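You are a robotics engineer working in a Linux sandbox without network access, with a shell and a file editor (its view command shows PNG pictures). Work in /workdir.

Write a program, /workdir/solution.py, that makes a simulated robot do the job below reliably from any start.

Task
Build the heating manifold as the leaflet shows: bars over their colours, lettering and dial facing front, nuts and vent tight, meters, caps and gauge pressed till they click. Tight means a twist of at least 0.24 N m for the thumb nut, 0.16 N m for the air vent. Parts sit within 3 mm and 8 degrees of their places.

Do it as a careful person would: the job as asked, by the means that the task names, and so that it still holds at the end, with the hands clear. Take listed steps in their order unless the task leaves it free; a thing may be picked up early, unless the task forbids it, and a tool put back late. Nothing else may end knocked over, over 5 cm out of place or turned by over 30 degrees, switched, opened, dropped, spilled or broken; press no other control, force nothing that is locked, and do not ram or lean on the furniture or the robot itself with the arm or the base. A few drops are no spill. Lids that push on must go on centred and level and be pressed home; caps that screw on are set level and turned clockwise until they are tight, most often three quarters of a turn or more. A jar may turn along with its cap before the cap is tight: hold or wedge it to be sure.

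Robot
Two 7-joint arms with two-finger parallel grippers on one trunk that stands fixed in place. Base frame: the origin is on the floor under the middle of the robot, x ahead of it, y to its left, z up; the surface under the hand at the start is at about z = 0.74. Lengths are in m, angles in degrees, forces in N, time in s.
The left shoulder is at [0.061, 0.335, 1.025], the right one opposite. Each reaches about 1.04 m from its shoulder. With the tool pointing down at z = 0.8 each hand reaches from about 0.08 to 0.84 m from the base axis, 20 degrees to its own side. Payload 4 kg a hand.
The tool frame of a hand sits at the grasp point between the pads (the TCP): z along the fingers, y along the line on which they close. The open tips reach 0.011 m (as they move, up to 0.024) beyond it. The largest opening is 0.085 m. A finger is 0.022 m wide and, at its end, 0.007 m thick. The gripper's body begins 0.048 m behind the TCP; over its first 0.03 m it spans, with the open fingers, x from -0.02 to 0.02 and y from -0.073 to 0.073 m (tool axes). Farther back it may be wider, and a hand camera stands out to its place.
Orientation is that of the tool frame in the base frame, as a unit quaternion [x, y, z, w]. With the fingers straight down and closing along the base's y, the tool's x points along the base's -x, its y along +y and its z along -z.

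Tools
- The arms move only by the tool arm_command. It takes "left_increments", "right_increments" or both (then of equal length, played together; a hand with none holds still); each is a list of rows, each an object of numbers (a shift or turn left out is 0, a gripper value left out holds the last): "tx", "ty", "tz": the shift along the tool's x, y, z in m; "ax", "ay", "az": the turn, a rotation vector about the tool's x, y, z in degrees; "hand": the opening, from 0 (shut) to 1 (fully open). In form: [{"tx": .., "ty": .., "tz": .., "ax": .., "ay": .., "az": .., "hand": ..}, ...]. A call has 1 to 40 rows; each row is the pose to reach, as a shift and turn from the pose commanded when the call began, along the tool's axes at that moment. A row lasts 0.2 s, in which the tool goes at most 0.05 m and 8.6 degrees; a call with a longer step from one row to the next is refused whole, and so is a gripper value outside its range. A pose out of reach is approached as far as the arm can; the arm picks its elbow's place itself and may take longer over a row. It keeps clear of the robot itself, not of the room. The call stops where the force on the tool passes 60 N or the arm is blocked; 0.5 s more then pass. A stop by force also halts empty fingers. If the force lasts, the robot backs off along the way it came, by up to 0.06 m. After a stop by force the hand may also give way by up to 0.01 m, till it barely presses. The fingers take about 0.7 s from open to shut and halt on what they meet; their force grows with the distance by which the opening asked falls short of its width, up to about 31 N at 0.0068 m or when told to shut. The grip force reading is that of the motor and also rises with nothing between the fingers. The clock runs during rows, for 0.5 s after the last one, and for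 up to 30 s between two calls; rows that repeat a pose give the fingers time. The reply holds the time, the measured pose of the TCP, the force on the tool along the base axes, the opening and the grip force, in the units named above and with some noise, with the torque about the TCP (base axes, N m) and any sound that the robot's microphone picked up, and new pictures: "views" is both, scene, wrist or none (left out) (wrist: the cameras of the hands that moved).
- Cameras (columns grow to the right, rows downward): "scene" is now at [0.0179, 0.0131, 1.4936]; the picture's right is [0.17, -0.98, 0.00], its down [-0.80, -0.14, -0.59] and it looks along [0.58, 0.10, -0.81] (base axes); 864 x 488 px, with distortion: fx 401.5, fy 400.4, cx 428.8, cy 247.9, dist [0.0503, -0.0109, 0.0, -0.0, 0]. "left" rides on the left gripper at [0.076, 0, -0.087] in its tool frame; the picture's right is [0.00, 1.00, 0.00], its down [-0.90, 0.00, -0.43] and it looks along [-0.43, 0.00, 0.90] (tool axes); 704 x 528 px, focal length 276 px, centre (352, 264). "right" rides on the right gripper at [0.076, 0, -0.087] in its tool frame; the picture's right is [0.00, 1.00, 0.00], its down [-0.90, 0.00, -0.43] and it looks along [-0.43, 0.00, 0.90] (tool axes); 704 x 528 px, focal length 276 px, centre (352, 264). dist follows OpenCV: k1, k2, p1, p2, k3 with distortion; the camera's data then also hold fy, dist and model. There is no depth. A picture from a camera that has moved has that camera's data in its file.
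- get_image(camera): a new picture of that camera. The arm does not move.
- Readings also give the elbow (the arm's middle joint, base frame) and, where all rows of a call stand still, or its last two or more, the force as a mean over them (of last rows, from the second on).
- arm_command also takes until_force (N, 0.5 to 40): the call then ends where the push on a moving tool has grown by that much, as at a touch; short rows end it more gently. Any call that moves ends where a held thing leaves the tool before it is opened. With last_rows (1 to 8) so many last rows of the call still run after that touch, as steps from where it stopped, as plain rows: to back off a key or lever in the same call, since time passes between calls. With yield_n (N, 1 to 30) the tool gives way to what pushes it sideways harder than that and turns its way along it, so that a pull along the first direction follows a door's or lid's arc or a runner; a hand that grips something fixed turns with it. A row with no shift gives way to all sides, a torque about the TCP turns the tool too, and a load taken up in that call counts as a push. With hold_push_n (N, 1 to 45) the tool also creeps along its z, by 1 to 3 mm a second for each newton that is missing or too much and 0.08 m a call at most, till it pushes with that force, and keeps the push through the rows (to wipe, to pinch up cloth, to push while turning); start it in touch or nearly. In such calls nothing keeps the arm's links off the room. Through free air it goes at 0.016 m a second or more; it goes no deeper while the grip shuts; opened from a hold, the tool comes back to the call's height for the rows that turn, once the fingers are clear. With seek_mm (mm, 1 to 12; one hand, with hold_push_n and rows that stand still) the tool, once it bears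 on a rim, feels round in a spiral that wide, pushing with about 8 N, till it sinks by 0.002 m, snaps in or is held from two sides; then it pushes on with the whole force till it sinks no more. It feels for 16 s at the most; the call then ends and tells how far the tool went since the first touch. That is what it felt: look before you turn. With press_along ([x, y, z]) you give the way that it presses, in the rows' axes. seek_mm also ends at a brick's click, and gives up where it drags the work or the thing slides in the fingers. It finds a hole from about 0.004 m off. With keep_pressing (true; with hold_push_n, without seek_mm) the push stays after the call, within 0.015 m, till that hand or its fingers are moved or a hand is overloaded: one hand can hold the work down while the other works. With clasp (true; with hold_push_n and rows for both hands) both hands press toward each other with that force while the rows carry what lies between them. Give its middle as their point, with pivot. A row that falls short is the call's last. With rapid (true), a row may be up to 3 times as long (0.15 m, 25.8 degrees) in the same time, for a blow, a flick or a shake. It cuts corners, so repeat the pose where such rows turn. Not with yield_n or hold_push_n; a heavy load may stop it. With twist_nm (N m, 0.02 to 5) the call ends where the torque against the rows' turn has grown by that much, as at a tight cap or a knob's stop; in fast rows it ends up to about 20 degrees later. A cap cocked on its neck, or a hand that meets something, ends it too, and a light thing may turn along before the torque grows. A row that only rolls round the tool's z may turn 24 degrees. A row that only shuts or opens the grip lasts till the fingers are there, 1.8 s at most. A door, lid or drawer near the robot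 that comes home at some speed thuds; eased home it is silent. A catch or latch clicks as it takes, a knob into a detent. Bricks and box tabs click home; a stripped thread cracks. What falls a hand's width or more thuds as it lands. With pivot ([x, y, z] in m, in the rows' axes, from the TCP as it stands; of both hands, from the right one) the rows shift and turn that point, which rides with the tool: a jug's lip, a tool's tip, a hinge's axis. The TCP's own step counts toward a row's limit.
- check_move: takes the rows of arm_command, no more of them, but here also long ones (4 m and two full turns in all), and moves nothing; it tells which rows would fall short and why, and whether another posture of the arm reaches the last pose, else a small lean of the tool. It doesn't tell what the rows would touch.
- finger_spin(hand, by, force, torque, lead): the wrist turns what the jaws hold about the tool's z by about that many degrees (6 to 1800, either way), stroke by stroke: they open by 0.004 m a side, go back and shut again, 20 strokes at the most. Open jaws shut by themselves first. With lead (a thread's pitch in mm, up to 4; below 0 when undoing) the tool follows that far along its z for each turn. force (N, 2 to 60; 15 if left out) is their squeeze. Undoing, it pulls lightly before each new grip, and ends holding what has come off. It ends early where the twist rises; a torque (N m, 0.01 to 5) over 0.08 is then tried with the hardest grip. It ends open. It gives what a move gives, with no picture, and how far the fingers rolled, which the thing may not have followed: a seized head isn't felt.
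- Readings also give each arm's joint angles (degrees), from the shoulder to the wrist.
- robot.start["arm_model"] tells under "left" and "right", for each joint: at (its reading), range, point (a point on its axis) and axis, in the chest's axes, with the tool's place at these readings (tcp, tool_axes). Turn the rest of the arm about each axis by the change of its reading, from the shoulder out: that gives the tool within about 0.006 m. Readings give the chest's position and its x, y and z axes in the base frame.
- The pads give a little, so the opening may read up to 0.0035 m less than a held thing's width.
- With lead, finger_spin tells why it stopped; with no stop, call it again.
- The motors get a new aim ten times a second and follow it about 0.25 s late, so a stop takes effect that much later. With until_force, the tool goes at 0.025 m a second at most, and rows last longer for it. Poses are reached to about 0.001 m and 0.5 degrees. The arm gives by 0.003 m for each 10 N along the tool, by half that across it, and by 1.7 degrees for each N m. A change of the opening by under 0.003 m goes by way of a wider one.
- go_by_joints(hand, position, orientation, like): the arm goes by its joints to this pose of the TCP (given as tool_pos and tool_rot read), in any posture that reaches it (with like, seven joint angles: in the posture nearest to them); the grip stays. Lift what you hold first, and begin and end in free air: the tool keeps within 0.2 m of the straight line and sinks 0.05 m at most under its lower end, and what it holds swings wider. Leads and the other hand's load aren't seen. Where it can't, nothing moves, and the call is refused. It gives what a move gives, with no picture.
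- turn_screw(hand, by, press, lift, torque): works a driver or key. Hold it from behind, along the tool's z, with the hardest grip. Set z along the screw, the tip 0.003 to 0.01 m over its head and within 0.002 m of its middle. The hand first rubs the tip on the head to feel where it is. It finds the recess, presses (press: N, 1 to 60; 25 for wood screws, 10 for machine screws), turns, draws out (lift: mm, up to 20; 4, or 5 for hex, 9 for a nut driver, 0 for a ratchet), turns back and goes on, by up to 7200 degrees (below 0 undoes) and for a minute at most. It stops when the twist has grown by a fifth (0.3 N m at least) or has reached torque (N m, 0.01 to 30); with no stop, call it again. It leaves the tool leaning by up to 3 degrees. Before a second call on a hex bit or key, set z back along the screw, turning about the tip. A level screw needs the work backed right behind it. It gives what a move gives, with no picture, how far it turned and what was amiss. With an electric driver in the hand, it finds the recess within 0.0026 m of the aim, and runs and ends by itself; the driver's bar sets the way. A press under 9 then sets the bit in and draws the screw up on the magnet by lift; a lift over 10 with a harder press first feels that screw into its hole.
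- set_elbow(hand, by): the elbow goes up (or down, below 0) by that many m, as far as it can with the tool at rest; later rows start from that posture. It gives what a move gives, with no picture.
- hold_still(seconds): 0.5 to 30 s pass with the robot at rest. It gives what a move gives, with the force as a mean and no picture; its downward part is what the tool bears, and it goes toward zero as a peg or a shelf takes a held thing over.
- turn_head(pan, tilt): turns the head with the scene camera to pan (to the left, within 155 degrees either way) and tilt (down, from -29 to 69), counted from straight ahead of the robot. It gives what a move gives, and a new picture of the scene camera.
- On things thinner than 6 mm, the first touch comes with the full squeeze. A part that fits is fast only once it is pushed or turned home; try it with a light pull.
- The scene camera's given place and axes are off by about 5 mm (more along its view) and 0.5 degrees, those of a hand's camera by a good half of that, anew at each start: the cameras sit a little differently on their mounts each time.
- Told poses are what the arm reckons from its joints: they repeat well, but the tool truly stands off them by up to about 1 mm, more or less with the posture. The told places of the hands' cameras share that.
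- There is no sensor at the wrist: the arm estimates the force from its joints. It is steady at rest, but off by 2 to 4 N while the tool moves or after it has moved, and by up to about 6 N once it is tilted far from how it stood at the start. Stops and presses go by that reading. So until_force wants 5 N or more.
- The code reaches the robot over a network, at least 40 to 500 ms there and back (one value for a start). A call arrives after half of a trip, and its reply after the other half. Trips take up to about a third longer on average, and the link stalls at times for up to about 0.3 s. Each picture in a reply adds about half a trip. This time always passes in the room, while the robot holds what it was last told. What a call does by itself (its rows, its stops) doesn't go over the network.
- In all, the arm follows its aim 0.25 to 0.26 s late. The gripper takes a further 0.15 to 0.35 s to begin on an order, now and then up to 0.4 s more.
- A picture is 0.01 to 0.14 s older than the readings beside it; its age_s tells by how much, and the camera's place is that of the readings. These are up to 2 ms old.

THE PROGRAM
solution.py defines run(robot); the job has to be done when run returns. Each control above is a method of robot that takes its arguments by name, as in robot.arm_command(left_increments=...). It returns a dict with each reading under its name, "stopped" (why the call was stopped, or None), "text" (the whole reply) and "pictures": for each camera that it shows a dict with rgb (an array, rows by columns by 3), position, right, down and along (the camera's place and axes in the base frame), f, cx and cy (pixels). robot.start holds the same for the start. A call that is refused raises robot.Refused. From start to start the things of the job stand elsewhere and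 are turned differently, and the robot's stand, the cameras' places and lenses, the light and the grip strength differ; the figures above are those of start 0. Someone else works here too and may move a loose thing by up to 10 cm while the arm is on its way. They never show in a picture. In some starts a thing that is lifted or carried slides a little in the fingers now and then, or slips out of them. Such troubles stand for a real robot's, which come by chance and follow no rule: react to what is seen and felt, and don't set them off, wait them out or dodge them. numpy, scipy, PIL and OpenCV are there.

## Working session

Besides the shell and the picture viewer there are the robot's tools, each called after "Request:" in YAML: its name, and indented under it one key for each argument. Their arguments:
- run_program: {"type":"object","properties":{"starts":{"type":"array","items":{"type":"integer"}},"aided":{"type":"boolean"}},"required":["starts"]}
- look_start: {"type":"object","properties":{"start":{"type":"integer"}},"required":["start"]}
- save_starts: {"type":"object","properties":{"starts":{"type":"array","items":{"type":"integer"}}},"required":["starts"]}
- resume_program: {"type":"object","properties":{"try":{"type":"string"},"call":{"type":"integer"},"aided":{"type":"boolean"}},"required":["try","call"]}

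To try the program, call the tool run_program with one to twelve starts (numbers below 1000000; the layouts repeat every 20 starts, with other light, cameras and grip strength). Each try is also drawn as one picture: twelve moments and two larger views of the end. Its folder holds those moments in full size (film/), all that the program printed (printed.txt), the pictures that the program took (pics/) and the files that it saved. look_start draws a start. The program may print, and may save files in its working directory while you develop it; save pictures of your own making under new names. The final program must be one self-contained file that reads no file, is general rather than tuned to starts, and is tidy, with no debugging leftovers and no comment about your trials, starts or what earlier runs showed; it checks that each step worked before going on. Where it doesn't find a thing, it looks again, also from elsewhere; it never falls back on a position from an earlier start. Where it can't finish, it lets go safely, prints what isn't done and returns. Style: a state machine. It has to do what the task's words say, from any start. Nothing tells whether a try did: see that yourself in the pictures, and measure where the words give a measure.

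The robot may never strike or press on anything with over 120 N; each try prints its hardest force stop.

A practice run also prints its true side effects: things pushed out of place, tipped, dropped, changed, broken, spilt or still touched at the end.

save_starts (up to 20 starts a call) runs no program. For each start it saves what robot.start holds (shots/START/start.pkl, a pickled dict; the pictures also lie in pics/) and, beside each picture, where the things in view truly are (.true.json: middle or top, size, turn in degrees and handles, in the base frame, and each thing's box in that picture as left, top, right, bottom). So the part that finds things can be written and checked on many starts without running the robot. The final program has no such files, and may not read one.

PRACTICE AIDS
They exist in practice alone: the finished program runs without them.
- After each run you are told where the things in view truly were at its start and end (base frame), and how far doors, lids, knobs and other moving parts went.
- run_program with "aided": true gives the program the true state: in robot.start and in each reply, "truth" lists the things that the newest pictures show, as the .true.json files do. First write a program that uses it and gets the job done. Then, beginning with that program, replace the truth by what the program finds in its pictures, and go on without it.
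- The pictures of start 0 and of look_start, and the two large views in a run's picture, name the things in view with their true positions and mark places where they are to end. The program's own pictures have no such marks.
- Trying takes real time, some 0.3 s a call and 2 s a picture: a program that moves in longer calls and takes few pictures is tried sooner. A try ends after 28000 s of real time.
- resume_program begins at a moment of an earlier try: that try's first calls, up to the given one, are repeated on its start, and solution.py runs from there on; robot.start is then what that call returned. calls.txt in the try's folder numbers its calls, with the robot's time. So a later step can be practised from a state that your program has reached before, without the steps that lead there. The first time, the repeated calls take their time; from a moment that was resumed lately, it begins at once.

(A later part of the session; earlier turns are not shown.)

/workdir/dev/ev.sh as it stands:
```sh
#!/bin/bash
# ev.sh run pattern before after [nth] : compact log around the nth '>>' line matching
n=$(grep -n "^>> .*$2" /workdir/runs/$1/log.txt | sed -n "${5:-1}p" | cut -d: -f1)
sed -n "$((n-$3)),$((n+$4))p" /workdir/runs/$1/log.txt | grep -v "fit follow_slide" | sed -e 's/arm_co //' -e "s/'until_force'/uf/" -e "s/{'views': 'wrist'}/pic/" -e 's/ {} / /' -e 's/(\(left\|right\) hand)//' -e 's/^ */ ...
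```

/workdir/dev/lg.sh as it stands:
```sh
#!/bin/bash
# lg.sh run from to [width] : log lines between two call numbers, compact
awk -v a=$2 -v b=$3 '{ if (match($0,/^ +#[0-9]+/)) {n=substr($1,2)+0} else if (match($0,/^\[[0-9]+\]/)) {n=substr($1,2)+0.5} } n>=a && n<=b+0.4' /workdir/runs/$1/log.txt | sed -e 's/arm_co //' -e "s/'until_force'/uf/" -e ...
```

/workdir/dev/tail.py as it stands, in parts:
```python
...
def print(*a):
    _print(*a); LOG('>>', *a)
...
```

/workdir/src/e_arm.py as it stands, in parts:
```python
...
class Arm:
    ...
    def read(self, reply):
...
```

Request:
run_program:
  starts: [300,301,302,303,304,305,306,307,308,309,310,313]
  aided: true

```text
start 300: the program ran to its end; ended at 1199 s after 494 calls; force stops 0; side effects: none; picture: runs/024_start300/film.png
truly, at the start (base frame, m): manifold bracket middle [0.616, 0.057, 0.789], turned -87.0 degrees; red manifold bar middle [0.738, 0.44, 0.78], turned -97.0 degrees; blue manifold bar middle [0.666, 0.449, 0.78], turned -97.0 degrees; clamp strap middle [0.464, 0.347, 0.748], turned 85.0 degrees; clamp strap middle [0.363, 0.064, 0.748], turned -169.0 degrees; red lock collar middle [0.482, 0.123, 0.752], turned 165.0 degrees; valve insert middle [0.438, -0.07, 0.755], turned 133.0 degrees; red lock collar middle [0.493, -0.203, 0.752], turned -5.0 degrees; valve insert middle [0.809, -0.411, 0.755], turned -171.0 degrees; red lock collar middle [0.826, -0.283, 0.752], turned -145.0 degrees; valve insert middle [0.638, -0.136, 0.755], turned -61.0 degrees; thumb nut middle [0.437, 0.448, 0.749], turned -100.0 degrees; thumb nut middle [0.545, 0.473, 0.749], turned -97.0 degrees; flow meter middle [0.735, -0.2, 0.775], turned -93.0 degrees; blue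 valve cap middle [0.561, -0.182, 0.759], turned 29.0 degrees; flow meter middle [0.732, -0.26, 0.775], turned -93.0 degrees
truly, at the end (base frame, m): manifold bracket middle [0.616, 0.057, 0.789], turned -87.0 degrees; red manifold bar middle [0.571, 0.053, 0.794], turned -87.0 degrees; blue manifold bar middle [0.66, 0.057, 0.794], turned -87.0 degrees; clamp strap middle [0.61, 0.18, 0.814], turned 93.0 degrees; clamp strap middle [0.622, -0.069, 0.814], turned 93.0 degrees; red lock collar middle [0.566, 0.131, 0.824], turned 153.0 degrees; red lock collar middle [0.57, 0.081, 0.824], turned -46.0 degrees; red lock collar middle [0.572, 0.031, 0.824], turned 14.0 degrees; thumb nut middle [0.622, -0.068, 0.838], turned -157.0 degrees; thumb nut middle [0.609, 0.181, 0.838], turned 19.0 degrees; flow meter middle [0.567, 0.131, 0.844], turned -87.0 degrees; blue valve cap middle [0.656, 0.135, 0.831], turned 17.0 degrees; flow meter middle [0.57, 0.081, 0.844], turned -26.0 degrees; blue valve cap middle [0.659, 0.085, 0.832], turned -42.0 degrees; flow meter middle [0.572, 0.031, 0.844], turned -87.0 degrees; blue valve cap middle [0.661, 0.035, 0.831], turned 12.0 degrees
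HOOK skip gauge not found
The manifold is built.

start 301: the program ran to its end; ended at 1631 s after 716 calls; force stops 0; side effects: none; picture: runs/024_start301/film.png
truly, at the start (base frame, m): manifold bracket middle [0.591, 0.057, 0.789], turned -24.0 degrees; red manifold bar middle [0.781, 0.37, 0.78], turned -88.0 degrees; blue manifold bar middle [0.709, 0.368, 0.78], turned -88.0 degrees; clamp strap middle [0.403, 0.309, 0.748], turned 70.0 degrees; clamp strap middle [0.426, 0.468, 0.748], turned 157.0 degrees; red lock collar middle [0.778, -0.419, 0.752], turned -118.0 degrees; valve insert middle [0.427, -0.342, 0.755], turned 29.0 degrees; red lock collar middle [0.564, -0.418, 0.752], turned -127.0 degrees; valve insert middle [0.884, -0.25, 0.755], turned -89.0 degrees; red lock collar middle [0.386, -0.224, 0.752], turned 114.0 degrees; valve insert middle [0.53, -0.119, 0.755], turned 7.0 degrees; thumb nut middle [0.556, 0.373, 0.749], turned -59.0 degrees; thumb nut middle [0.624, 0.341, 0.749], turned -22.0 degrees; flow meter middle [0.776, -0.133, 0.775], turned -92.0 degrees; blue valve cap middle [0.593, -0.142, 0.759], turned -92.0 degrees; flow meter middle [0.774, -0.193, 0.775], turned -92.0 degrees
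truly, at the end (base frame, m): manifold bracket middle [0.591, 0.057, 0.789], turned -24.0 degrees; red manifold bar middle [0.573, 0.016, 0.794], turned -24.0 degrees; blue manifold bar middle [0.611, 0.098, 0.794], turned -24.0 degrees; clamp strap middle [0.478, 0.108, 0.814], turned -25.0 degrees; clamp strap middle [0.706, 0.005, 0.814], turned 155.0 degrees; red lock collar middle [0.593, 0.006, 0.824], turned -41.0 degrees; red lock collar middle [0.548, 0.027, 0.824], turned -102.0 degrees; red lock collar middle [0.502, 0.048, 0.824], turned 85.0 degrees; thumb nut middle [0.477, 0.108, 0.838], turned -84.0 degrees; thumb nut middle [0.705, 0.006, 0.838], turned 35.0 degrees; flow meter middle [0.502, 0.048, 0.844], turned -84.0 degrees; blue valve cap middle [0.54, 0.13, 0.831], turned -70.0 degrees; flow meter middle [0.548, 0.027, 0.844], turned 36.0 degrees; blue valve cap middle [0.631, 0.089, 0.831], turned -64.0 degrees; flow meter middle [0.593, 0.007, 0.844], turned 155.0 degrees; blue valve cap middle [0.586, 0.109, 0.831], turned 49.0 degrees
The manifold is built.

start 302: the program ran to its end; ended at 3130 s after 787 calls; force stops 0; side effects: none; picture: runs/024_start302/film.png
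truly, at the start (base frame, m): manifold bracket middle [0.57, -0.075, 0.789], turned 24.0 degrees; red manifold bar middle [0.795, 0.257, 0.78], turned -90.0 degrees; blue manifold bar middle [0.723, 0.257, 0.78], turned -90.0 degrees; clamp strap middle [0.493, 0.174, 0.748], turned -124.0 degrees; clamp strap middle [0.387, 0.295, 0.748], turned -164.0 degrees; red lock collar middle [0.497, -0.346, 0.752], turned 43.0 degrees; valve insert middle [0.888, -0.392, 0.755], turned 96.0 degrees; red lock collar middle [0.524, -0.414, 0.752], turned -54.0 degrees; valve insert middle [0.603, -0.342, 0.755], turned 17.0 degrees; red lock collar middle [0.54, -0.569, 0.752], turned 121.0 degrees; valve insert middle [0.392, -0.339, 0.755], turned -92.0 degrees; thumb nut middle [0.5, 0.26, 0.749], turned -149.0 degrees; thumb nut middle [0.538, 0.333, 0.749], turned -142.0 degrees; flow meter middle [0.786, -0.331, 0.775], turned -88.0 degrees; blue valve cap middle [0.69, -0.253, 0.759], turned -7.0 degrees; flow meter middle [0.788, -0.391, 0.775], turned -88.0 degrees
truly, at the end (base frame, m): manifold bracket middle [0.57, -0.075, 0.789], turned 24.0 degrees; red manifold bar middle [0.587, -0.118, 0.794], turned 24.0 degrees; blue manifold bar middle [0.552, -0.035, 0.794], turned 24.0 degrees; clamp strap middle [0.456, -0.127, 0.814], turned -157.0 degrees; clamp strap middle [0.684, -0.025, 0.814], turned 23.0 degrees; red lock collar middle [0.516, -0.15, 0.824], turned 68.0 degrees; red lock collar middle [0.561, -0.13, 0.824], turned 67.0 degrees; red lock collar middle [0.608, -0.109, 0.824], turned 175.0 degrees; valve insert middle [0.323, -0.279, 0.753], turned -26.0 degrees; thumb nut middle [0.456, -0.126, 0.838], turned 175.0 degrees; thumb nut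 middle [0.684, -0.024, 0.838], turned -143.0 degrees; flow meter middle [0.562, -0.129, 0.844], turned -91.0 degrees; blue valve cap middle [0.481, -0.067, 0.831], turned 31.0 degrees; flow meter middle [0.607, -0.109, 0.844], turned -95.0 degrees; blue valve cap middle [0.526, -0.046, 0.831], turned 27.0 degrees; flow meter middle [0.516, -0.15, 0.844], turned -156.0 degrees
HOOK skip insert 1 not found
HOOK skip air vent not found
HOOK skip gauge tries
The manifold is built.

start 303: the program ran to its end; ended at 1402 s after 603 calls; force stops 0; side effects: none; picture: runs/024_start303/film.png
truly, at the start (base frame, m): manifold bracket middle [0.408, 0.132, 0.789], turned -165.0 degrees; red manifold bar middle [0.729, 0.401, 0.78], turned -87.0 degrees; blue manifold bar middle [0.658, 0.397, 0.78], turned -87.0 degrees; clamp strap middle [0.65, 0.027, 0.748], turned 42.0 degrees; clamp strap middle [0.438, 0.393, 0.748], turned -42.0 degrees; red lock collar middle [0.421, -0.117, 0.752], turned 107.0 degrees; valve insert middle [0.498, -0.084, 0.755], turned 162.0 degrees; red lock collar middle [0.657, -0.513, 0.752], turned 167.0 degrees; valve insert middle [0.621, -0.091, 0.755], turned 92.0 degrees; red lock collar middle [0.388, -0.434, 0.752], turned -59.0 degrees; valve insert middle [0.566, -0.434, 0.755], turned -85.0 degrees; thumb nut middle [0.581, 0.332, 0.749], turned -94.0 degrees; thumb nut middle [0.464, 0.291, 0.749], turned -79.0 degrees; flow meter middle [0.722, -0.233, 0.775], turned -85.0 degrees; blue valve cap middle [0.564, -0.247, 0.759], turned -97.0 degrees; flow meter middle [0.727, -0.292, 0.775], turned -85.0 degrees
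truly, at the end (base frame, m): manifold bracket middle [0.408, 0.132, 0.789], turned -165.0 degrees; red manifold bar middle [0.397, 0.176, 0.794], turned -165.0 degrees; blue manifold bar middle [0.419, 0.089, 0.794], turned -165.0 degrees; clamp strap middle [0.529, 0.164, 0.814], turned 15.0 degrees; clamp strap middle [0.287, 0.1, 0.814], turned -165.0 degrees; red lock collar middle [0.473, 0.196, 0.824], turned 137.0 degrees; red lock collar middle [0.375, 0.171, 0.824], turned -147.0 degrees; red lock collar middle [0.424, 0.183, 0.824], turned 13.0 degrees; thumb nut middle [0.288, 0.1, 0.838], turned -139.0 degrees; thumb nut middle [0.529, 0.164, 0.838], turned -94.0 degrees; flow meter middle [0.472, 0.196, 0.844], turned 12.0 degrees; blue valve cap middle [0.446, 0.096, 0.831], turned -66.0 degrees; flow meter middle [0.424, 0.183, 0.844], turned -45.0 degrees; blue valve cap middle [0.495, 0.109, 0.831], turned -90.0 degrees; flow meter middle [0.375, 0.17, 0.844], turned 15.0 degrees; blue valve cap middle [0.398, 0.083, 0.831], turned -19.0 degrees
The manifold is built.

start 304: the program ran to its end; ended at 2198 s after 824 calls; force stops 0; side effects: none; picture: runs/024_start304/film.png
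truly, at the start (base frame, m): manifold bracket middle [0.492, -0.035, 0.789], turned 88.0 degrees; red manifold bar middle [0.746, 0.295, 0.78], turned -90.0 degrees; blue manifold bar middle [0.674, 0.295, 0.78], turned -90.0 degrees; clamp strap middle [0.44, 0.17, 0.748], turned -86.0 degrees; clamp strap middle [0.59, 0.199, 0.748], turned -26.0 degrees; red lock collar middle [0.374, -0.373, 0.752], turned -91.0 degrees; valve insert middle [0.824, -0.366, 0.755], turned 40.0 degrees; red lock collar middle [0.724, -0.064, 0.752], turned -176.0 degrees; valve insert middle [0.665, -0.059, 0.755], turned -53.0 degrees; red lock collar middle [0.462, -0.394, 0.752], turned 138.0 degrees; valve insert middle [0.757, -0.16, 0.755], turned 35.0 degrees; thumb nut middle [0.429, 0.307, 0.749], turned -126.0 degrees; thumb nut middle [0.59, 0.317, 0.749], turned -146.0 degrees; flow meter middle [0.729, -0.289, 0.775], turned -90.0 degrees; blue valve cap middle [0.502, -0.287, 0.759], turned -99.0 degrees; flow meter middle [0.729, -0.349, 0.775], turned -90.0 degrees
truly, at the end (base frame, m): manifold bracket middle [0.492, -0.035, 0.789], turned 88.0 degrees; red manifold bar middle [0.537, -0.036, 0.794], turned 89.0 degrees; blue manifold bar middle [0.447, -0.033, 0.794], turned 88.0 degrees; clamp strap middle [0.488, -0.16, 0.814], turned 89.0 degrees; clamp strap middle [0.495, 0.09, 0.814], turned -91.0 degrees; red lock collar middle [0.538, -0.014, 0.824], turned -47.0 degrees; valve insert middle [0.446, -0.061, 0.828], turned 88.0 degrees; red lock collar middle [0.536, -0.114, 0.824], turned -133.0 degrees; valve insert middle [0.512, -0.069, 0.762], turned -41.0 degrees; red lock collar middle [0.526, -0.145, 0.841], turned -149.0 degrees; thumb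 nut middle [0.441, -0.427, 0.756], turned 122.0 degrees; thumb nut middle [0.488, -0.16, 0.838], turned 167.0 degrees; flow meter middle [0.535, -0.114, 0.844], turned -92.0 degrees; blue valve cap middle [0.444, -0.111, 0.831], turned -44.0 degrees; flow meter middle [0.536, -0.064, 0.844], turned -31.0 degrees; blue valve cap middle [0.354, 0.004, 0.759], turned 46.0 degrees
HOOK skip thumb nut 2 tries
HOOK skip insert 3 tries
HOOK skip cap 2 tries
HOOK skip cap 3 tries
HOOK skip collar 2 not found
HOOK skip gauge not found
The manifold is built.

start 305: the program ran to its end; ended at 1876 s after 740 calls; force stops 0; side effects: none; picture: runs/024_start305/film.png
truly, at the start (base frame, m): manifold bracket middle [0.572, 0.041, 0.789], turned -88.0 degrees; red manifold bar middle [0.733, 0.396, 0.78], turned -94.0 degrees; blue manifold bar middle [0.661, 0.4, 0.78], turned -94.0 degrees; clamp strap middle [0.404, 0.081, 0.748], turned -136.0 degrees; clamp strap middle [0.49, 0.283, 0.748], turned -4.0 degrees; red lock collar middle [0.554, -0.425, 0.752], turned 115.0 degrees; valve insert middle [0.492, -0.278, 0.755], turned 47.0 degrees; red lock collar middle [0.737, 0.024, 0.752], turned -145.0 degrees; valve insert middle [0.806, -0.271, 0.755], turned -172.0 degrees; red lock collar middle [0.674, -0.481, 0.752], turned 35.0 degrees; valve insert middle [0.714, 0.138, 0.755], turned -103.0 degrees; thumb nut middle [0.472, 0.396, 0.749], turned -120.0 degrees; thumb nut middle [0.538, 0.489, 0.749], turned -69.0 degrees; flow meter middle [0.731, -0.175, 0.775], turned -90.0 degrees; blue valve cap middle [0.511, -0.201, 0.759], turned 54.0 degrees; flow meter middle [0.732, -0.235, 0.775], turned -90.0 degrees
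truly, at the end (base frame, m): manifold bracket middle [0.572, 0.041, 0.789], turned -88.0 degrees; red manifold bar middle [0.528, 0.039, 0.794], turned -88.0 degrees; blue manifold bar middle [0.617, 0.041, 0.794], turned -88.0 degrees; clamp strap middle [0.468, 0.572, 0.748], turned 177.0 degrees; clamp strap middle [0.569, 0.165, 0.814], turned 92.0 degrees; red lock collar middle [0.527, 0.068, 0.824], turned -153.0 degrees; red lock collar middle [0.525, 0.118, 0.824], turned -168.0 degrees; red lock collar middle [0.528, 0.017, 0.824], turned 112.0 degrees; thumb nut middle [0.577, -0.084, 0.838], turned 74.0 degrees; thumb nut middle [0.568, 0.165, 0.838], turned -97.0 degrees; flow meter middle [0.525, 0.117, 0.844], turned -89.0 degrees; blue valve cap middle [0.615, 0.119, 0.831], turned 42.0 degrees; flow meter middle [0.527, 0.067, 0.844], turned 155.0 degrees; blue valve cap middle [0.616, 0.069, 0.831], turned -51.0 degrees; flow meter middle [0.597, -0.024, 0.762], turned -148.0 degrees; blue valve cap middle [0.618, 0.019, 0.831], turned -39.0 degrees
HOOK skip strap 2 not found
HOOK skip meter 3 tries
HOOK skip gauge not found
The manifold is built.

start 306: the program ran to its end; ended at 1677 s after 741 calls; force stops 0; side effects: none; picture: runs/024_start306/film.png
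truly, at the start (base frame, m): manifold bracket middle [0.577, 0.062, 0.789], turned -92.0 degrees; red manifold bar middle [0.748, 0.447, 0.78], turned -80.0 degrees; blue manifold bar middle [0.677, 0.435, 0.78], turned -80.0 degrees; clamp strap middle [0.367, 0.219, 0.748], turned -107.0 degrees; clamp strap middle [0.498, 0.311, 0.748], turned -33.0 degrees; red lock collar middle [0.445, 0.101, 0.752], turned 98.0 degrees; valve insert middle [0.717, -0.471, 0.755], turned -37.0 degrees; red lock collar middle [0.435, -0.008, 0.752], turned 13.0 degrees; valve insert middle [0.722, -0.012, 0.755], turned -62.0 degrees; red lock collar middle [0.325, -0.123, 0.752], turned -119.0 degrees; valve insert middle [0.343, -0.007, 0.755], turned -4.0 degrees; thumb nut middle [0.391, 0.366, 0.749], turned -129.0 degrees; thumb nut middle [0.572, 0.411, 0.749], turned -116.0 degrees; flow meter middle [0.747, -0.204, 0.775], turned -94.0 degrees; blue valve cap middle [0.522, -0.153, 0.759], turned -58.0 degrees; flow meter middle [0.743, -0.264, 0.775], turned -94.0 degrees
truly, at the end (base frame, m): manifold bracket middle [0.577, 0.062, 0.789], turned -92.0 degrees; red manifold bar middle [0.748, 0.447, 0.78], turned -80.0 degrees; blue manifold bar middle [0.677, 0.435, 0.78], turned -80.0 degrees; clamp strap middle [0.573, -0.064, 0.81], turned -92.0 degrees; clamp strap middle [0.582, 0.186, 0.81], turned -92.0 degrees; red lock collar middle [0.429, 0.1, 0.752], turned 101.0 degrees; valve insert middle [0.717, -0.471, 0.755], turned -37.0 degrees; red lock collar middle [0.435, -0.008, 0.752], turned 13.0 degrees; valve insert middle [0.722, -0.012, 0.755], turned -62.0 degrees; red lock collar middle [0.325, -0.123, 0.752], turned -119.0 degrees; valve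 insert middle [0.343, -0.007, 0.755], turned -4.0 degrees; thumb nut middle [0.347, 0.164, 0.755], turned 30.0 degrees; thumb nut middle [0.582, 0.187, 0.838], turned -149.0 degrees; flow meter middle [0.747, -0.204, 0.775], turned -94.0 degrees; blue valve cap middle [0.522, -0.153, 0.759], turned -58.0 degrees; flow meter middle [0.743, -0.264, 0.775], turned -94.0 degrees
HOOK skip red bar tries
HOOK skip blue bar tries
HOOK skip thumb nut 2 not found
Traceback (most recent call last):
  File "solution.py", line 1933, in run
    b.run(state)
    ~~~~~^^^^^^^
  File "solution.py", line 1259, in run
    state = state()
  File "solution.py", line 1902, in choose_
    return _choose1(self)
  File "solution.py", line 1863, in choose
    return _choose0(self)
  File "solution.py", line 1835, in g
    r = f(self, *a)
  File "solution.py", line 1359, in choose
    things.sort(key=lambda thing: (not thing.kind.righting and thing.holder is not thing,
    ~~~~~~~~~~~^^^^^^^^^^^^^^^^^^^^^^^^^^^^^^^^^^^^^^^^^^^^^^^^^^^^^^^^^^^^^^^^^^^^^^^^^^
  File "solution.py", line 1360, in <lambda>
    apart(thing.place, self.seat_place())))
                       ~~~~~~~~~~~~~~~^^
  File "solution.py", line 1588, in seat_place
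    return self.base().place @ self.job.seat
           ^^^^^^^^^^^^^^^^^
AttributeError: 'NoneType' object has no attribute 'place'

start 307: the program ran to its end; ended at 3426 s after 1024 calls; force stops 0; side effects: none; picture: runs/024_start307/film.png
truly, at the start (base frame, m): manifold bracket middle [0.45, 0.115, 0.789], turned -102.0 degrees; red manifold bar middle [0.782, 0.339, 0.78], turned -90.0 degrees; blue manifold bar middle [0.71, 0.339, 0.78], turned -90.0 degrees; clamp strap middle [0.52, 0.333, 0.748], turned 101.0 degrees; clamp strap middle [0.687, 0.131, 0.748], turned 76.0 degrees; red lock collar middle [0.62, -0.085, 0.752], turned -176.0 degrees; valve insert middle [0.878, -0.343, 0.755], turned 45.0 degrees; red lock collar middle [0.608, -0.002, 0.752], turned -104.0 degrees; valve insert middle [0.701, -0.027, 0.755], turned -151.0 degrees; red lock collar middle [0.604, -0.265, 0.752], turned -104.0 degrees; valve insert middle [0.557, -0.221, 0.755], turned 83.0 degrees; thumb nut middle [0.534, 0.489, 0.749], turned -65.0 degrees; thumb nut middle [0.597, 0.479, 0.749], turned -85.0 degrees; flow meter middle [0.782, -0.175, 0.775], turned -90.0 degrees; blue valve cap middle [0.591, -0.155, 0.759], turned -65.0 degrees; flow meter middle [0.782, -0.235, 0.775], turned -90.0 degrees
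truly, at the end (base frame, m): manifold bracket middle [0.45, 0.115, 0.789], turned -102.0 degrees; red manifold bar middle [0.406, 0.124, 0.794], turned -102.0 degrees; blue manifold bar middle [0.494, 0.104, 0.794], turned -102.0 degrees; clamp strap middle [0.477, 0.236, 0.814], turned 77.0 degrees; clamp strap middle [0.424, -0.008, 0.814], turned 77.0 degrees; red lock collar middle [0.413, 0.151, 0.824], turned 141.0 degrees; valve insert middle [0.348, -0.121, 0.75], turned -69.0 degrees; red lock collar middle [0.617, 0.02, 0.752], turned -103.0 degrees; valve insert middle [0.527, 0.156, 0.767], turned -157.0 degrees; red lock collar middle [0.402, 0.102, 0.824], turned -71.0 degrees; thumb nut middle [0.476, 0.237, 0.838], turned -92.0 degrees; thumb nut middle [0.445, 0.019, 0.761], turned 94.0 degrees; flow meter middle [0.823, -0.175, 0.76], turned -90.0 degrees; blue valve cap middle [0.5, 0.131, 0.831], turned -31.0 degrees; flow meter middle [0.621, 0.008, 0.772], turned -21.0 degrees; blue valve cap middle [0.51, 0.18, 0.831], turned -114.0 degrees
HOOK skip insert 2 tries
HOOK skip insert 3 tries
HOOK skip meter 1 not found
HOOK skip meter 2 not found
HOOK skip collar 1 tries
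HOOK skip gauge not found
The manifold is built.

start 308: the program ran to its end; ended at 1680 s after 713 calls; force stops 0; side effects: none; picture: runs/024_start308/film.png
truly, at the start (base frame, m): manifold bracket middle [0.479, 0.028, 0.789], turned 39.0 degrees; red manifold bar middle [0.786, 0.275, 0.78], turned -94.0 degrees; blue manifold bar middle [0.714, 0.28, 0.78], turned -94.0 degrees; clamp strap middle [0.454, 0.411, 0.748], turned -168.0 degrees; clamp strap middle [0.554, 0.302, 0.748], turned 100.0 degrees; red lock collar middle [0.507, -0.263, 0.752], turned 152.0 degrees; valve insert middle [0.459, -0.368, 0.755], turned 61.0 degrees; valve insert middle [0.765, 0.02, 0.755], turned 161.0 degrees; red lock collar middle [0.439, -0.304, 0.752], turned 103.0 degrees; valve insert middle [0.683, -0.344, 0.755], turned -31.0 degrees; thumb nut middle [0.566, 0.399, 0.749], turned -96.0 degrees; thumb nut middle [0.618, 0.423, 0.749], turned -107.0 degrees; flow meter middle [0.782, -0.225, 0.775], turned -90.0 degrees; blue valve cap middle [0.637, -0.236, 0.759], turned 19.0 degrees; flow meter middle [0.782, -0.285, 0.775], turned -90.0 degrees; blue valve cap middle [0.613, -0.299, 0.759], turned -83.0 degrees
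truly, at the end (base frame, m): manifold bracket middle [0.479, 0.028, 0.789], turned 39.0 degrees; red manifold bar middle [0.507, -0.007, 0.794], turned 39.0 degrees; blue manifold bar middle [0.451, 0.062, 0.794], turned 39.0 degrees; clamp strap middle [0.576, 0.107, 0.814], turned -141.0 degrees; clamp strap middle [0.382, -0.051, 0.814], turned 39.0 degrees; red lock collar middle [0.447, -0.056, 0.824], turned 175.0 degrees; red lock collar middle [0.525, 0.007, 0.824], turned 126.0 degrees; red lock collar middle [0.485, -0.025, 0.824], turned 143.0 degrees; thumb nut middle [0.383, -0.051, 0.838], turned -147.0 degrees; thumb nut middle [0.576, 0.107, 0.838], turned -143.0 degrees; flow meter middle [0.446, -0.056, 0.844], turned -21.0 degrees; blue valve cap middle [0.391, 0.013, 0.831], turned 70.0 degrees; flow meter middle [0.485, -0.025, 0.844], turned 161.0 degrees; blue valve cap middle [0.468, 0.076, 0.831], turned -39.0 degrees; flow meter middle [0.524, 0.007, 0.844], turned 98.0 degrees; blue valve cap middle [0.429, 0.045, 0.831], turned -72.0 degrees
HOOK skip gauge tries
The manifold is built.

start 309: the program ran to its end; ended at 643 s after 213 calls; force stops 0; side effects: none; picture: runs/024_start309/film.png
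truly, at the start (base frame, m): manifold bracket middle [0.549, 0.049, 0.789], turned 67.0 degrees; red manifold bar middle [0.746, 0.395, 0.78], turned -90.0 degrees; blue manifold bar middle [0.674, 0.395, 0.78], turned -90.0 degrees; clamp strap middle [0.513, 0.555, 0.748], turned -165.0 degrees; clamp strap middle [0.551, 0.315, 0.748], turned -24.0 degrees; red lock collar middle [0.371, -0.285, 0.752], turned 170.0 degrees; valve insert middle [0.715, 0.07, 0.755], turned 141.0 degrees; red lock collar middle [0.83, -0.231, 0.752], turned -81.0 degrees; valve insert middle [0.734, -0.081, 0.755], turned -19.0 degrees; red lock collar middle [0.469, -0.393, 0.752], turned -8.0 degrees; valve insert middle [0.83, -0.282, 0.755], turned 29.0 degrees; thumb nut middle [0.433, 0.456, 0.749], turned -77.0 degrees; thumb nut middle [0.455, 0.352, 0.749], turned -103.0 degrees; flow meter middle [0.733, -0.201, 0.775], turned -96.0 degrees; blue valve cap middle [0.505, -0.172, 0.759], turned -57.0 degrees; flow meter middle [0.726, -0.261, 0.775], turned -96.0 degrees
truly, at the end (base frame, m): manifold bracket middle [0.548, 0.049, 0.789], turned 67.0 degrees; red manifold bar middle [0.59, 0.033, 0.794], turned 67.0 degrees; blue manifold bar middle [0.648, 0.307, 0.762], turned -161.0 degrees; clamp strap middle [0.597, 0.164, 0.812], turned 68.0 degrees; clamp strap middle [0.501, -0.065, 0.812], turned 67.0 degrees; red lock collar middle [0.371, -0.285, 0.752], turned 170.0 degrees; valve insert middle [0.715, 0.07, 0.755], turned 141.0 degrees; red lock collar middle [0.83, -0.231, 0.752], turned -81.0 degrees; valve insert middle [0.734, -0.081, 0.755], turned -19.0 degrees; red lock collar middle [0.469, -0.393, 0.752], turned -8.0 degrees; valve insert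 middle [0.83, -0.282, 0.755], turned 29.0 degrees; thumb nut middle [0.597, 0.165, 0.838], turned -119.0 degrees; thumb nut middle [0.5, -0.066, 0.838], turned -142.0 degrees; flow meter middle [0.733, -0.201, 0.775], turned -96.0 degrees; blue valve cap middle [0.505, -0.172, 0.759], turned -57.0 degrees; flow meter middle [0.726, -0.261, 0.775], turned -96.0 degrees
HOOK skip blue bar not found
Traceback (most recent call last):
  File "solution.py", line 1933, in run
    b.run(state)
    ~~~~~^^^^^^^
  File "solution.py", line 1259, in run
    state = state()
  File "solution.py", line 1902, in choose_
    return _choose1(self)
  File "solution.py", line 1863, in choose
    return _choose0(self)
  File "solution.py", line 1835, in g
    r = f(self, *a)
  File "solution.py", line 1359, in choose
    things.sort(key=lambda thing: (not thing.kind.righting and thing.holder is not thing,
    ~~~~~~~~~~~^^^^^^^^^^^^^^^^^^^^^^^^^^^^^^^^^^^^^^^^^^^^^^^^^^^^^^^^^^^^^^^^^^^^^^^^^^
  File "solution.py", line 1360, in <lambda>
    apart(thing.place, self.seat_place())))
                       ~~~~~~~~~~~~~~~^^
  File "solution.py", line 1588, in seat_place
    return self.base().place @ self.job.seat
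           ^^^^^^^^^^^^^^^^^
AttributeError: 'NoneType' object has no attribute 'place'

start 310: the program ran to its end; ended at 1192 s after 504 calls; force stops 0; side effects: none; picture: runs/024_start310/film.png
truly, at the start (base frame, m): manifold bracket middle [0.63, -0.044, 0.789], turned -88.0 degrees; red manifold bar middle [0.791, 0.29, 0.78], turned -90.0 degrees; blue manifold bar middle [0.719, 0.29, 0.78], turned -90.0 degrees; clamp strap middle [0.47, 0.111, 0.748], turned 14.0 degrees; clamp strap middle [0.763, -0.006, 0.748], turned 12.0 degrees; red lock collar middle [0.541, -0.465, 0.752], turned 113.0 degrees; valve insert middle [0.458, -0.092, 0.755], turned -64.0 degrees; red lock collar middle [0.444, -0.376, 0.752], turned 71.0 degrees; valve insert middle [0.791, -0.115, 0.755], turned -129.0 degrees; red lock collar middle [0.659, -0.555, 0.752], turned 89.0 degrees; valve insert middle [0.831, -0.399, 0.755], turned -131.0 degrees; thumb nut middle [0.625, 0.231, 0.749], turned -12.0 degrees; thumb nut middle [0.654, 0.348, 0.749], turned -59.0 degrees; flow meter middle [0.76, -0.279, 0.775], turned -90.0 degrees; blue valve cap middle [0.63, -0.275, 0.759], turned -66.0 degrees; flow meter middle [0.76, -0.339, 0.775], turned -90.0 degrees
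truly, at the end (base frame, m): manifold bracket middle [0.63, -0.044, 0.789], turned -88.0 degrees; red manifold bar middle [0.585, -0.048, 0.794], turned -88.0 degrees; blue manifold bar middle [0.676, -0.044, 0.794], turned -88.0 degrees; clamp strap middle [0.634, -0.17, 0.814], turned -88.0 degrees; clamp strap middle [0.626, 0.08, 0.814], turned 92.0 degrees; red lock collar middle [0.585, -0.02, 0.824], turned -169.0 degrees; red lock collar middle [0.583, 0.03, 0.824], turned 133.0 degrees; red lock collar middle [0.585, -0.07, 0.824], turned 166.0 degrees; thumb nut middle [0.626, 0.08, 0.838], turned -41.0 degrees; thumb nut middle [0.634, -0.169, 0.838], turned -102.0 degrees; flow meter middle [0.583, 0.03, 0.844], turned -85.0 degrees; blue valve cap middle [0.673, 0.034, 0.831], turned -19.0 degrees; flow meter middle [0.584, -0.02, 0.844], turned -29.0 degrees; blue valve cap middle [0.675, -0.016, 0.831], turned -39.0 degrees; flow meter middle [0.586, -0.069, 0.844], turned 32.0 degrees; blue valve cap middle [0.677, -0.066, 0.831], turned -3.0 degrees
The manifold is built.

start 313: the program ran to its end; ended at 1619 s after 625 calls; force stops 0; side effects: none; picture: runs/024_start313/film.png
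truly, at the start (base frame, m): manifold bracket middle [0.609, 0.008, 0.789], turned -88.0 degrees; red manifold bar middle [0.789, 0.362, 0.78], turned -87.0 degrees; blue manifold bar middle [0.717, 0.358, 0.78], turned -87.0 degrees; clamp strap middle [0.494, 0.275, 0.748], turned -48.0 degrees; clamp strap middle [0.742, 0.045, 0.748], turned 0.0 degrees; red lock collar middle [0.752, -0.064, 0.752], turned 69.0 degrees; valve insert middle [0.547, -0.241, 0.755], turned -33.0 degrees; red lock collar middle [0.746, -0.494, 0.752], turned 6.0 degrees; valve insert middle [0.743, -0.117, 0.755], turned -161.0 degrees; red lock collar middle [0.687, -0.519, 0.752], turned 150.0 degrees; valve insert middle [0.462, -0.32, 0.755], turned 10.0 degrees; thumb nut middle [0.636, 0.347, 0.749], turned -105.0 degrees; thumb nut middle [0.645, 0.417, 0.749], turned 85.0 degrees; flow meter middle [0.78, -0.225, 0.775], turned -92.0 degrees; blue valve cap middle [0.525, -0.188, 0.759], turned -87.0 degrees; flow meter middle [0.778, -0.285, 0.775], turned -92.0 degrees
truly, at the end (base frame, m): manifold bracket middle [0.609, 0.008, 0.789], turned -88.0 degrees; red manifold bar middle [0.565, 0.006, 0.794], turned -88.0 degrees; blue manifold bar middle [0.655, 0.01, 0.794], turned -88.0 degrees; clamp strap middle [0.615, -0.117, 0.814], turned -88.0 degrees; clamp strap middle [0.604, 0.133, 0.814], turned 92.0 degrees; red lock collar middle [0.561, 0.084, 0.824], turned 131.0 degrees; red lock collar middle [0.563, 0.034, 0.824], turned 83.0 degrees; red lock collar middle [0.566, -0.016, 0.824], turned -104.0 degrees; thumb nut middle [0.626, 0.254, 0.755], turned -173.0 degrees; thumb nut middle [0.615, -0.117, 0.838], turned 33.0 degrees; flow meter middle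 [0.561, 0.084, 0.844], turned -26.0 degrees; blue valve cap middle [0.651, 0.088, 0.831], turned -69.0 degrees; flow meter middle [0.564, 0.034, 0.844], turned -23.0 degrees; blue valve cap middle [0.654, 0.038, 0.831], turned -15.0 degrees; flow meter middle [0.566, -0.016, 0.844], turned -28.0 degrees; blue valve cap middle [0.656, -0.012, 0.831], turned 165.0 degrees
HOOK skip thumb nut 1 not found
HOOK skip air vent not found
HOOK skip gauge not found
The manifold is built.
```

```bash
cd /workdir; grep -n ">>" runs/024_start306/log.txt | head -12 | cut -c1-150; bash dev/lg.sh 024_start306 18 34 170 | grep -v "^T \|fit" | head -60
```

```text
44:>> red bar: the left arm fell short of its goal
53:>> red bar: stopped in row 14 (left hand): the arm was blocked; the commanded pose is now the measured one
84:>> red bar: the left arm fell short of its goal
93:>> red bar: stopped in row 14 (left hand): the arm was blocked (upper arm on something outside); the commanded pose is now the measured one
124:>> red bar: the left arm fell short of its goal
156:>> red bar: the left arm fell short of its goal
165:>> red bar: stopped in row 14 (left hand): the arm was blocked (upper arm on something outside); the commanded pose is now the measured one
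197:>> red bar: the left arm fell short of its goal
206:>> red bar: stopped in row 14 (left hand): the arm was blocked; the commanded pose is now the measured one
237:>> red bar: the left arm fell short of its goal
269:>> red bar: the left arm fell short of its goal
274:>> HOOK skip red bar tries
#18 t51 l n3 pic -> [400.8,386.1,1040] w85.3 F[1.8,-1.4,-0.9] g0 T-0.06 j3,7 135,7   
#19 t52 set_el l n0 {'by': 0.3} -> [400.8,386.2,1039.9] w85.3 F[1.3,-1.5,-1.2] g0 T-0.09 j3,7 135,6   
#20 t54 l n8 pic -> [650,385.2,1039.7] w85.3 F[1.8,-1.4,-0.2] g0 T0.07 j3,7 141,-7   
#21 t55 set_el l n0 {'by': 0.3} -> [650.1,385.2,1039.9] w85.3 F[1.3,-1.6,-1.4] g0 T0.09 j3,7 148,-4   
#22 t58 l n12 pic -> [536.7,82,921.8] w85.3 F[0.6,-1.4,-1.4] g0 T0.06 j3,7 128,-36   
#23 t60 set_el l n0 {'by': 0.3} -> [536.7,82.2,921.7] w85.3 F[0.4,-2.1,-2.4] g0 T0.08 j3,7 135,-31   
#24 t62 l n16 pic -> [550.6,45.4,917.6] w85.3 F[0.8,-2.3,-0.9] g0 T-0.01 j3,7 92,-11   
>> red bar: the left arm fell short of its goal
[24] recover red bar
#25 t63 set_el l n0 {'by': 0.3} -> [550.6,45.6,917.8] w85.3 F[0.4,-0.4,-0.4] g0 T-0.08 j3,7 94,-10   
#26 t64 l n2 -> [552.3,46.7,933.2] w85.3 F[0.4,-1.1,-0.7] g0 T-0.25 j3,7 94,-10   
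#27 t65 l n1 pic -> [552.3,46.7,932.9] w85.3 F[0.6,-0.8,-0.4] g0 T-0.26 j3,7 94,-10   
[27] choose red bar
[27] survey red bar
#28 t66 set_el l n0 {'by': 0.3} -> [552.3,46.7,933] w85.3 F[0.8,-0.7,-0.7] g0 T-0.22 j3,7 94,-10   
#29 t71 l n14 -> [355.6,452.8,1069.3] w85.3 F[1.7,-1,-1] g0 T-0.19 j3,7 64,-31 @ 14 : the arm was blocked {'the left upper arm leant on something,up to 42 N': '','hardest
>> red bar: stopped in row 14 : the arm was blocked; the commanded pose is now the measured one
[29] recover red bar
#30 t73 set_el l n0 {'by': 0.3} -> [355.8,452.3,1069.3] w85.3 F[0.8,-0.6,-0.3] g0 T0.04 j3,7 87,15  {'hardest press of base,trunk or arm so far': '42 N','stops so far': 1
#31 t74 l n2 -> [355.8,454.2,1084.5] w85.3 F[1.4,-0.5,-1.6] g0 T0.02 j3,7 84,15  {'hardest press of base,trunk or arm so far': '42 N','stops so far': 1} 
#32 t75 l n1 pic -> [355.6,453.9,1084.4] w85.3 F[1.1,-1.1,-2.1] g0 T-0.03 j3,7 84,15  {'hardest press of base,trunk or arm so far': '42 N','stops so far': 1} 
[32] choose red bar
[32] survey red bar
#33 t76 set_el l n0 {'by': 0.3} -> [355.6,453.9,1084.4] w85.3 F[1,-0.9,-1.9] g0 T-0.01 j3,7 84,15  {'hardest press of base,trunk or arm so far': '42 N','stops so far': 1}
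#34 t77 l n2 -> [348.9,465.2,1069.4] w85.3 F[1.6,-0.3,-1.8] g0 T0.01 j3,7 87,14  {'hardest press of base,trunk or arm so far': '42 N','stops so far': 1} 
```

```bash
cd /workdir && grep -n ">>" runs/024_start309/log.txt | head -12 | cut -c1-150; bash dev/ev.sh 024_start309 "blue bar" 22 14 1 170
```

```text
126:>> blue bar: stopped in row 16 (left hand): the held thing left the tool; the commanded pose is now the measured one
138:>> blue bar: the blue bar is not where it was
177:>> HOOK skip blue bar not found
329:>> strap 1: the fingers met something
398:>> HOOK drop strap 2 [555.0, 359.0, 795.0]
399:>> strap 2: slip
449:>> HOOK drag thumb nut [455.7, 351.2, 740.0, 0.0, 0.0] to [470.7, 351.2, 740.0, 0.0, 0.0]
512:>> HOOK drop thumb nut 2 [539.0, 268.0, 844.0]
513:>> thumb nut 2: slip
564:>> Traceback (most recent call last):
#38 t129 l n3 [589,32.2,870.3] w45.7 F[-0.5,1.5,-1.1] g0   
#39 t131 l n1 pic [589.1,32.3,870.4] w85.3 F[-1.2,1.8,-0.9] g0   
[39] inspect red bar
match red bar [1,0.6,-0.5,-0.1]
[39] choose red bar
plan blue bar left blue bar [674.1,393.9,768,-90,0] hand yaw 270 lean 0  
[39] approach blue bar
#40 t137 l n23 [653.4,312.3,880.2] w85.3 F[-2.3,1.9,1.9] g0   
#41 t139 l n9 pic [673.7,394.1,860.7] w85.3 F[0,2.7,1.1] g0   
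match blue bar [-1.5,0.2,-0,0]
plan blue bar left blue bar [674.3,395.4,768,-90,0] hand yaw 270 lean 0  
[41] grasp blue bar
#42 t141 l n1 [674.1,394.4,861.4] w45.4 F[0.4,2.9,0.6] g0   
#43 t143 l n2 [674.3,395.1,840.3] w45.4 F[-2.4,3.5,2.9] g0   
#44 t146 l n9 {uf: 12} [674.4,394.5,799.8] w45.4 F[-0.5,2.4,1.9] g0   
#45 t148 l n1 [674.3,394.6,800.2] w32.0 F[-1.3,2.2,1.1] g44   
T blue manifold bar [674,395,802,-90,0]
#46 t149 l n4 [674.2,395.1,822] w32.0 F[-0.6,1.9,-7.3] g44   
[46] carry blue bar
T blue manifold bar [630,332,776,-136,9]
T clamp strap [548,318,748,-28,0]
#47 t153 l n27 [607.9,282.4,831.7] w0.0 F[-0.7,3.4,0.9] g31 @ 16 : the held thing left the tool  
>> blue bar: stopped in row 16 : the held thing left the tool; the commanded pose is now the measured one
[47] recover blue bar
#48 t154 l n1 [607.9,283.6,832] w0.0 F[-0.4,3.3,1] g32   
#49 t156 l n2 [608.7,284.4,847.6] w0.0 F[-1.6,2.8,-0.4] g32   
#50 t158 l n1 pic [608.4,284.2,847] w85.3 F[-1.2,2.6,0.1] g0   
[50] choose blue bar
plan blue bar left blue bar [674.3,395.4,768,-90,0] hand yaw 270 lean 0  
[50] approach blue bar
#51 t162 l n15 pic [674.3,394.9,860.1] w85.3 F[-1.2,3.6,0.6] g0   
match blue bar None
#52 t164 l n3 pic [674,396,910.8] w85.3 F[-1.1,2.8,2.7] g0   
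match blue bar None
>> blue bar: the blue bar is not where it was
plan blue bar left blue bar [674.3,395.4,768,-90,0] hand yaw 270 lean 0  
[52] choose blue bar
```

```bash
cd /workdir && bash dev/lg.sh 024_start306 0 18 200 | grep -v "^T \|fit" | head -40; python3 - <<'E'
import re,glob
for f in sorted(glob.glob('/workdir/runs/02[34]_*/log.txt')):
    L=open(f).read(); j=[(int(a),s,int(b)) for a,s,b in re.findall(r"#(\d+) t\d+ \w+ (\w).*j3,7 (-?\d+),",L)]
    big=[x for x in j if abs(x[2])>60]
    print(f.split('/')[-2],len(j),len(big),big[:4])
E
```

```text
[0] choose 
[0] survey red bar
#1 t2 set_el l n0 {'by': 0.3} -> [468.1,276.4,1053.4] w85.3 F[1.2,-1.1,-1.1] g0 T0.07 j3,7 134,162   
#2 t8 l n23 -> [365.7,383.5,1067.4] w85.3 F[0.9,-2.8,-2.4] g0 T-0.12 j3,7 144,40   
#3 t9 l n4 -> [349.9,399.8,1070.4] w85.3 F[1.5,-1.5,-1.7] g0 T0.01 j3,7 143,20   
#4 t10 set_el l n0 {'by': 0.3} -> [350.1,399.7,1070.5] w85.3 F[1.8,-1.9,-1.6] g0 T-0.03 j3,7 143,20   
#5 t12 set_el r n0 {'by': 0.3} -> [420.1,-186.9,1070.4] w85.3 F[-0.5,0.5,1.1] g0 T-0.12 j3,7 -29,152   
#6 t17 r n23 -> [359.7,-371.1,1070.3] w85.3 F[0,-0.4,-1.1] g0 T-0.08 j3,7 -6,33   
#7 t18 r n4 -> [349.5,-399.3,1070.3] w85.3 F[-0.7,2.2,0] g0 T-0.12 j3,7 -3,14   
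#8 t19 turn_h r n0 {'pan': 0,'tilt': 52} -> [349.6,-399.1,1070.3] w85.3 F[-1.5,1.9,-0.1] g0 T-0.1 j3,7 -3,14   
[8] calibrate red bar
#9 t23 r n5 pic -> [399.7,-254.1,1038.8] w85.3 F[-0.8,1.1,0.1] g0 T-0.09 j3,7 -16,-15   
#10 t25 r n8 pic -> [650.5,-254,1040.4] w85.3 F[0.3,-0.4,0.6] g0 T-0.12 j3,7 -12,-12   
#11 t28 r n12 pic -> [548.4,38.1,919.9] w85.3 F[-0.5,-0.4,-0.1] g0 T-0.14 j3,7 -20,-14   
#12 t32 r n16 pic -> [636.3,32.8,916.2] w85.3 F[-1.4,1.5,-1] g0 T-0.05 j3,7 -14,-59   
#13 t36 r n13 pic -> [585,65.8,924.5] w85.3 F[-1,-0.3,1.3] g0 T-0.11 j3,7 4,-128   
#14 t41 r n23 -> [567.6,97.9,919.8] w85.3 F[-1.4,-0.2,1] g0 T-0.08 j3,7 -16,19   
#15 t43 r n8 pic -> [562,108.3,919] w85.3 F[-0.8,-1.7,0.2] g0 T-0.11 j3,7 -16,67   
#16 t49 r n19 -> [348,-333.8,1069.8] w85.3 F[-1.1,-0.3,2.7] g0 T-0.16 j3,7 2,1   
#17 t50 set_el l n0 {'by': 0.3} -> [350.1,399.6,1070.5] w85.3 F[1.9,-0.1,-1.8] g0 T-0.12 j3,7 143,20   
#18 t51 l n3 pic -> [400.8,386.1,1040] w85.3 F[1.8,-1.4,-0.9] g0 T-0.06 j3,7 135,7   
023_start200 579 0 []
023_start202 474 0 []
023_start203 442 0 []
023_start206 435 0 []
023_start207 508 0 []
023_start208 459 0 []
023_start209 451 0 []
023_start211 434 0 []
023_start212 455 0 []
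023_start214 466 0 []
023_start215 501 0 []
023_start219 509 0 []
024_start300 494 0 []
024_start301 716 5 [(692, 'l', -67), (693, 'l', -67), (694, 'l', -66), (695, 'l', -66)]
024_start302 787 0 []
024_start303 603 24 [(1, 'l', 105), (2, 'l', 121), (3, 'l', 121), (4, 'l', 121)]
024_start304 824 8 [(551, 'r', -71), (552, 'r', -70), (553, 'r', -70), (554, 'r', -70)]
024_start305 740 9 [(120, 'r', -69), (121, 'r', -69), (122, 'r', -69), (123, 'r', -69)]
024_start306 741 380 [(1, 'l', 134), (2, 'l', 144), (3, 'l', 143), (4, 'l', 143)]
024_start307 1024 1 [(812, 'r', 61)]
024_start308 713 0 []
024_start309 213 0 []
024_start310 504 0 []
024_start313 625 0 []
```

Request:
save_starts:
  starts: [303,306,320,321,322,323,324,325,326,327,328,329,330,331,332,333,334,335,336,337]

```text
shots/303: start.pkl, pics/000_scene.true.json, pics/000_right.true.json, pics/000_left.true.json
shots/306: start.pkl, pics/000_scene.true.json, pics/000_right.true.json, pics/000_left.true.json
shots/320: start.pkl, pics/000_scene.true.json, pics/000_right.true.json, pics/000_left.true.json
shots/321: start.pkl, pics/000_scene.true.json, pics/000_right.true.json, pics/000_left.true.json
shots/322: start.pkl, pics/000_scene.true.json, pics/000_right.true.json, pics/000_left.true.json
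shots/323: start.pkl, pics/000_scene.true.json, pics/000_right.true.json, pics/000_left.true.json
shots/324: start.pkl, pics/000_scene.true.json, pics/000_right.true.json, pics/000_left.true.json
shots/325: start.pkl, pics/000_scene.true.json, pics/000_right.true.json, pics/000_left.true.json
shots/326: start.pkl, pics/000_scene.true.json, pics/000_right.true.json, pics/000_left.true.json
shots/327: start.pkl, pics/000_scene.true.json, pics/000_right.true.json, pics/000_left.true.json
shots/328: start.pkl, pics/000_scene.true.json, pics/000_right.true.json, pics/000_left.true.json
shots/329: start.pkl, pics/000_scene.true.json, pics/000_right.true.json, pics/000_left.true.json
shots/330: start.pkl, pics/000_scene.true.json, pics/000_right.true.json, pics/000_left.true.json
shots/331: start.pkl, pics/000_scene.true.json, pics/000_right.true.json, pics/000_left.true.json
shots/332: start.pkl, pics/000_scene.true.json, pics/000_right.true.json, pics/000_left.true.json
shots/333: start.pkl, pics/000_scene.true.json, pics/000_right.true.json, pics/000_left.true.json
shots/334: start.pkl, pics/000_scene.true.json, pics/000_right.true.json, pics/000_left.true.json
shots/335: start.pkl, pics/000_scene.true.json, pics/000_right.true.json, pics/000_left.true.json
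shots/336: start.pkl, pics/000_scene.true.json, pics/000_right.true.json, pics/000_left.true.json
shots/337: start.pkl, pics/000_scene.true.json, pics/000_right.true.json, pics/000_left.true.json
```

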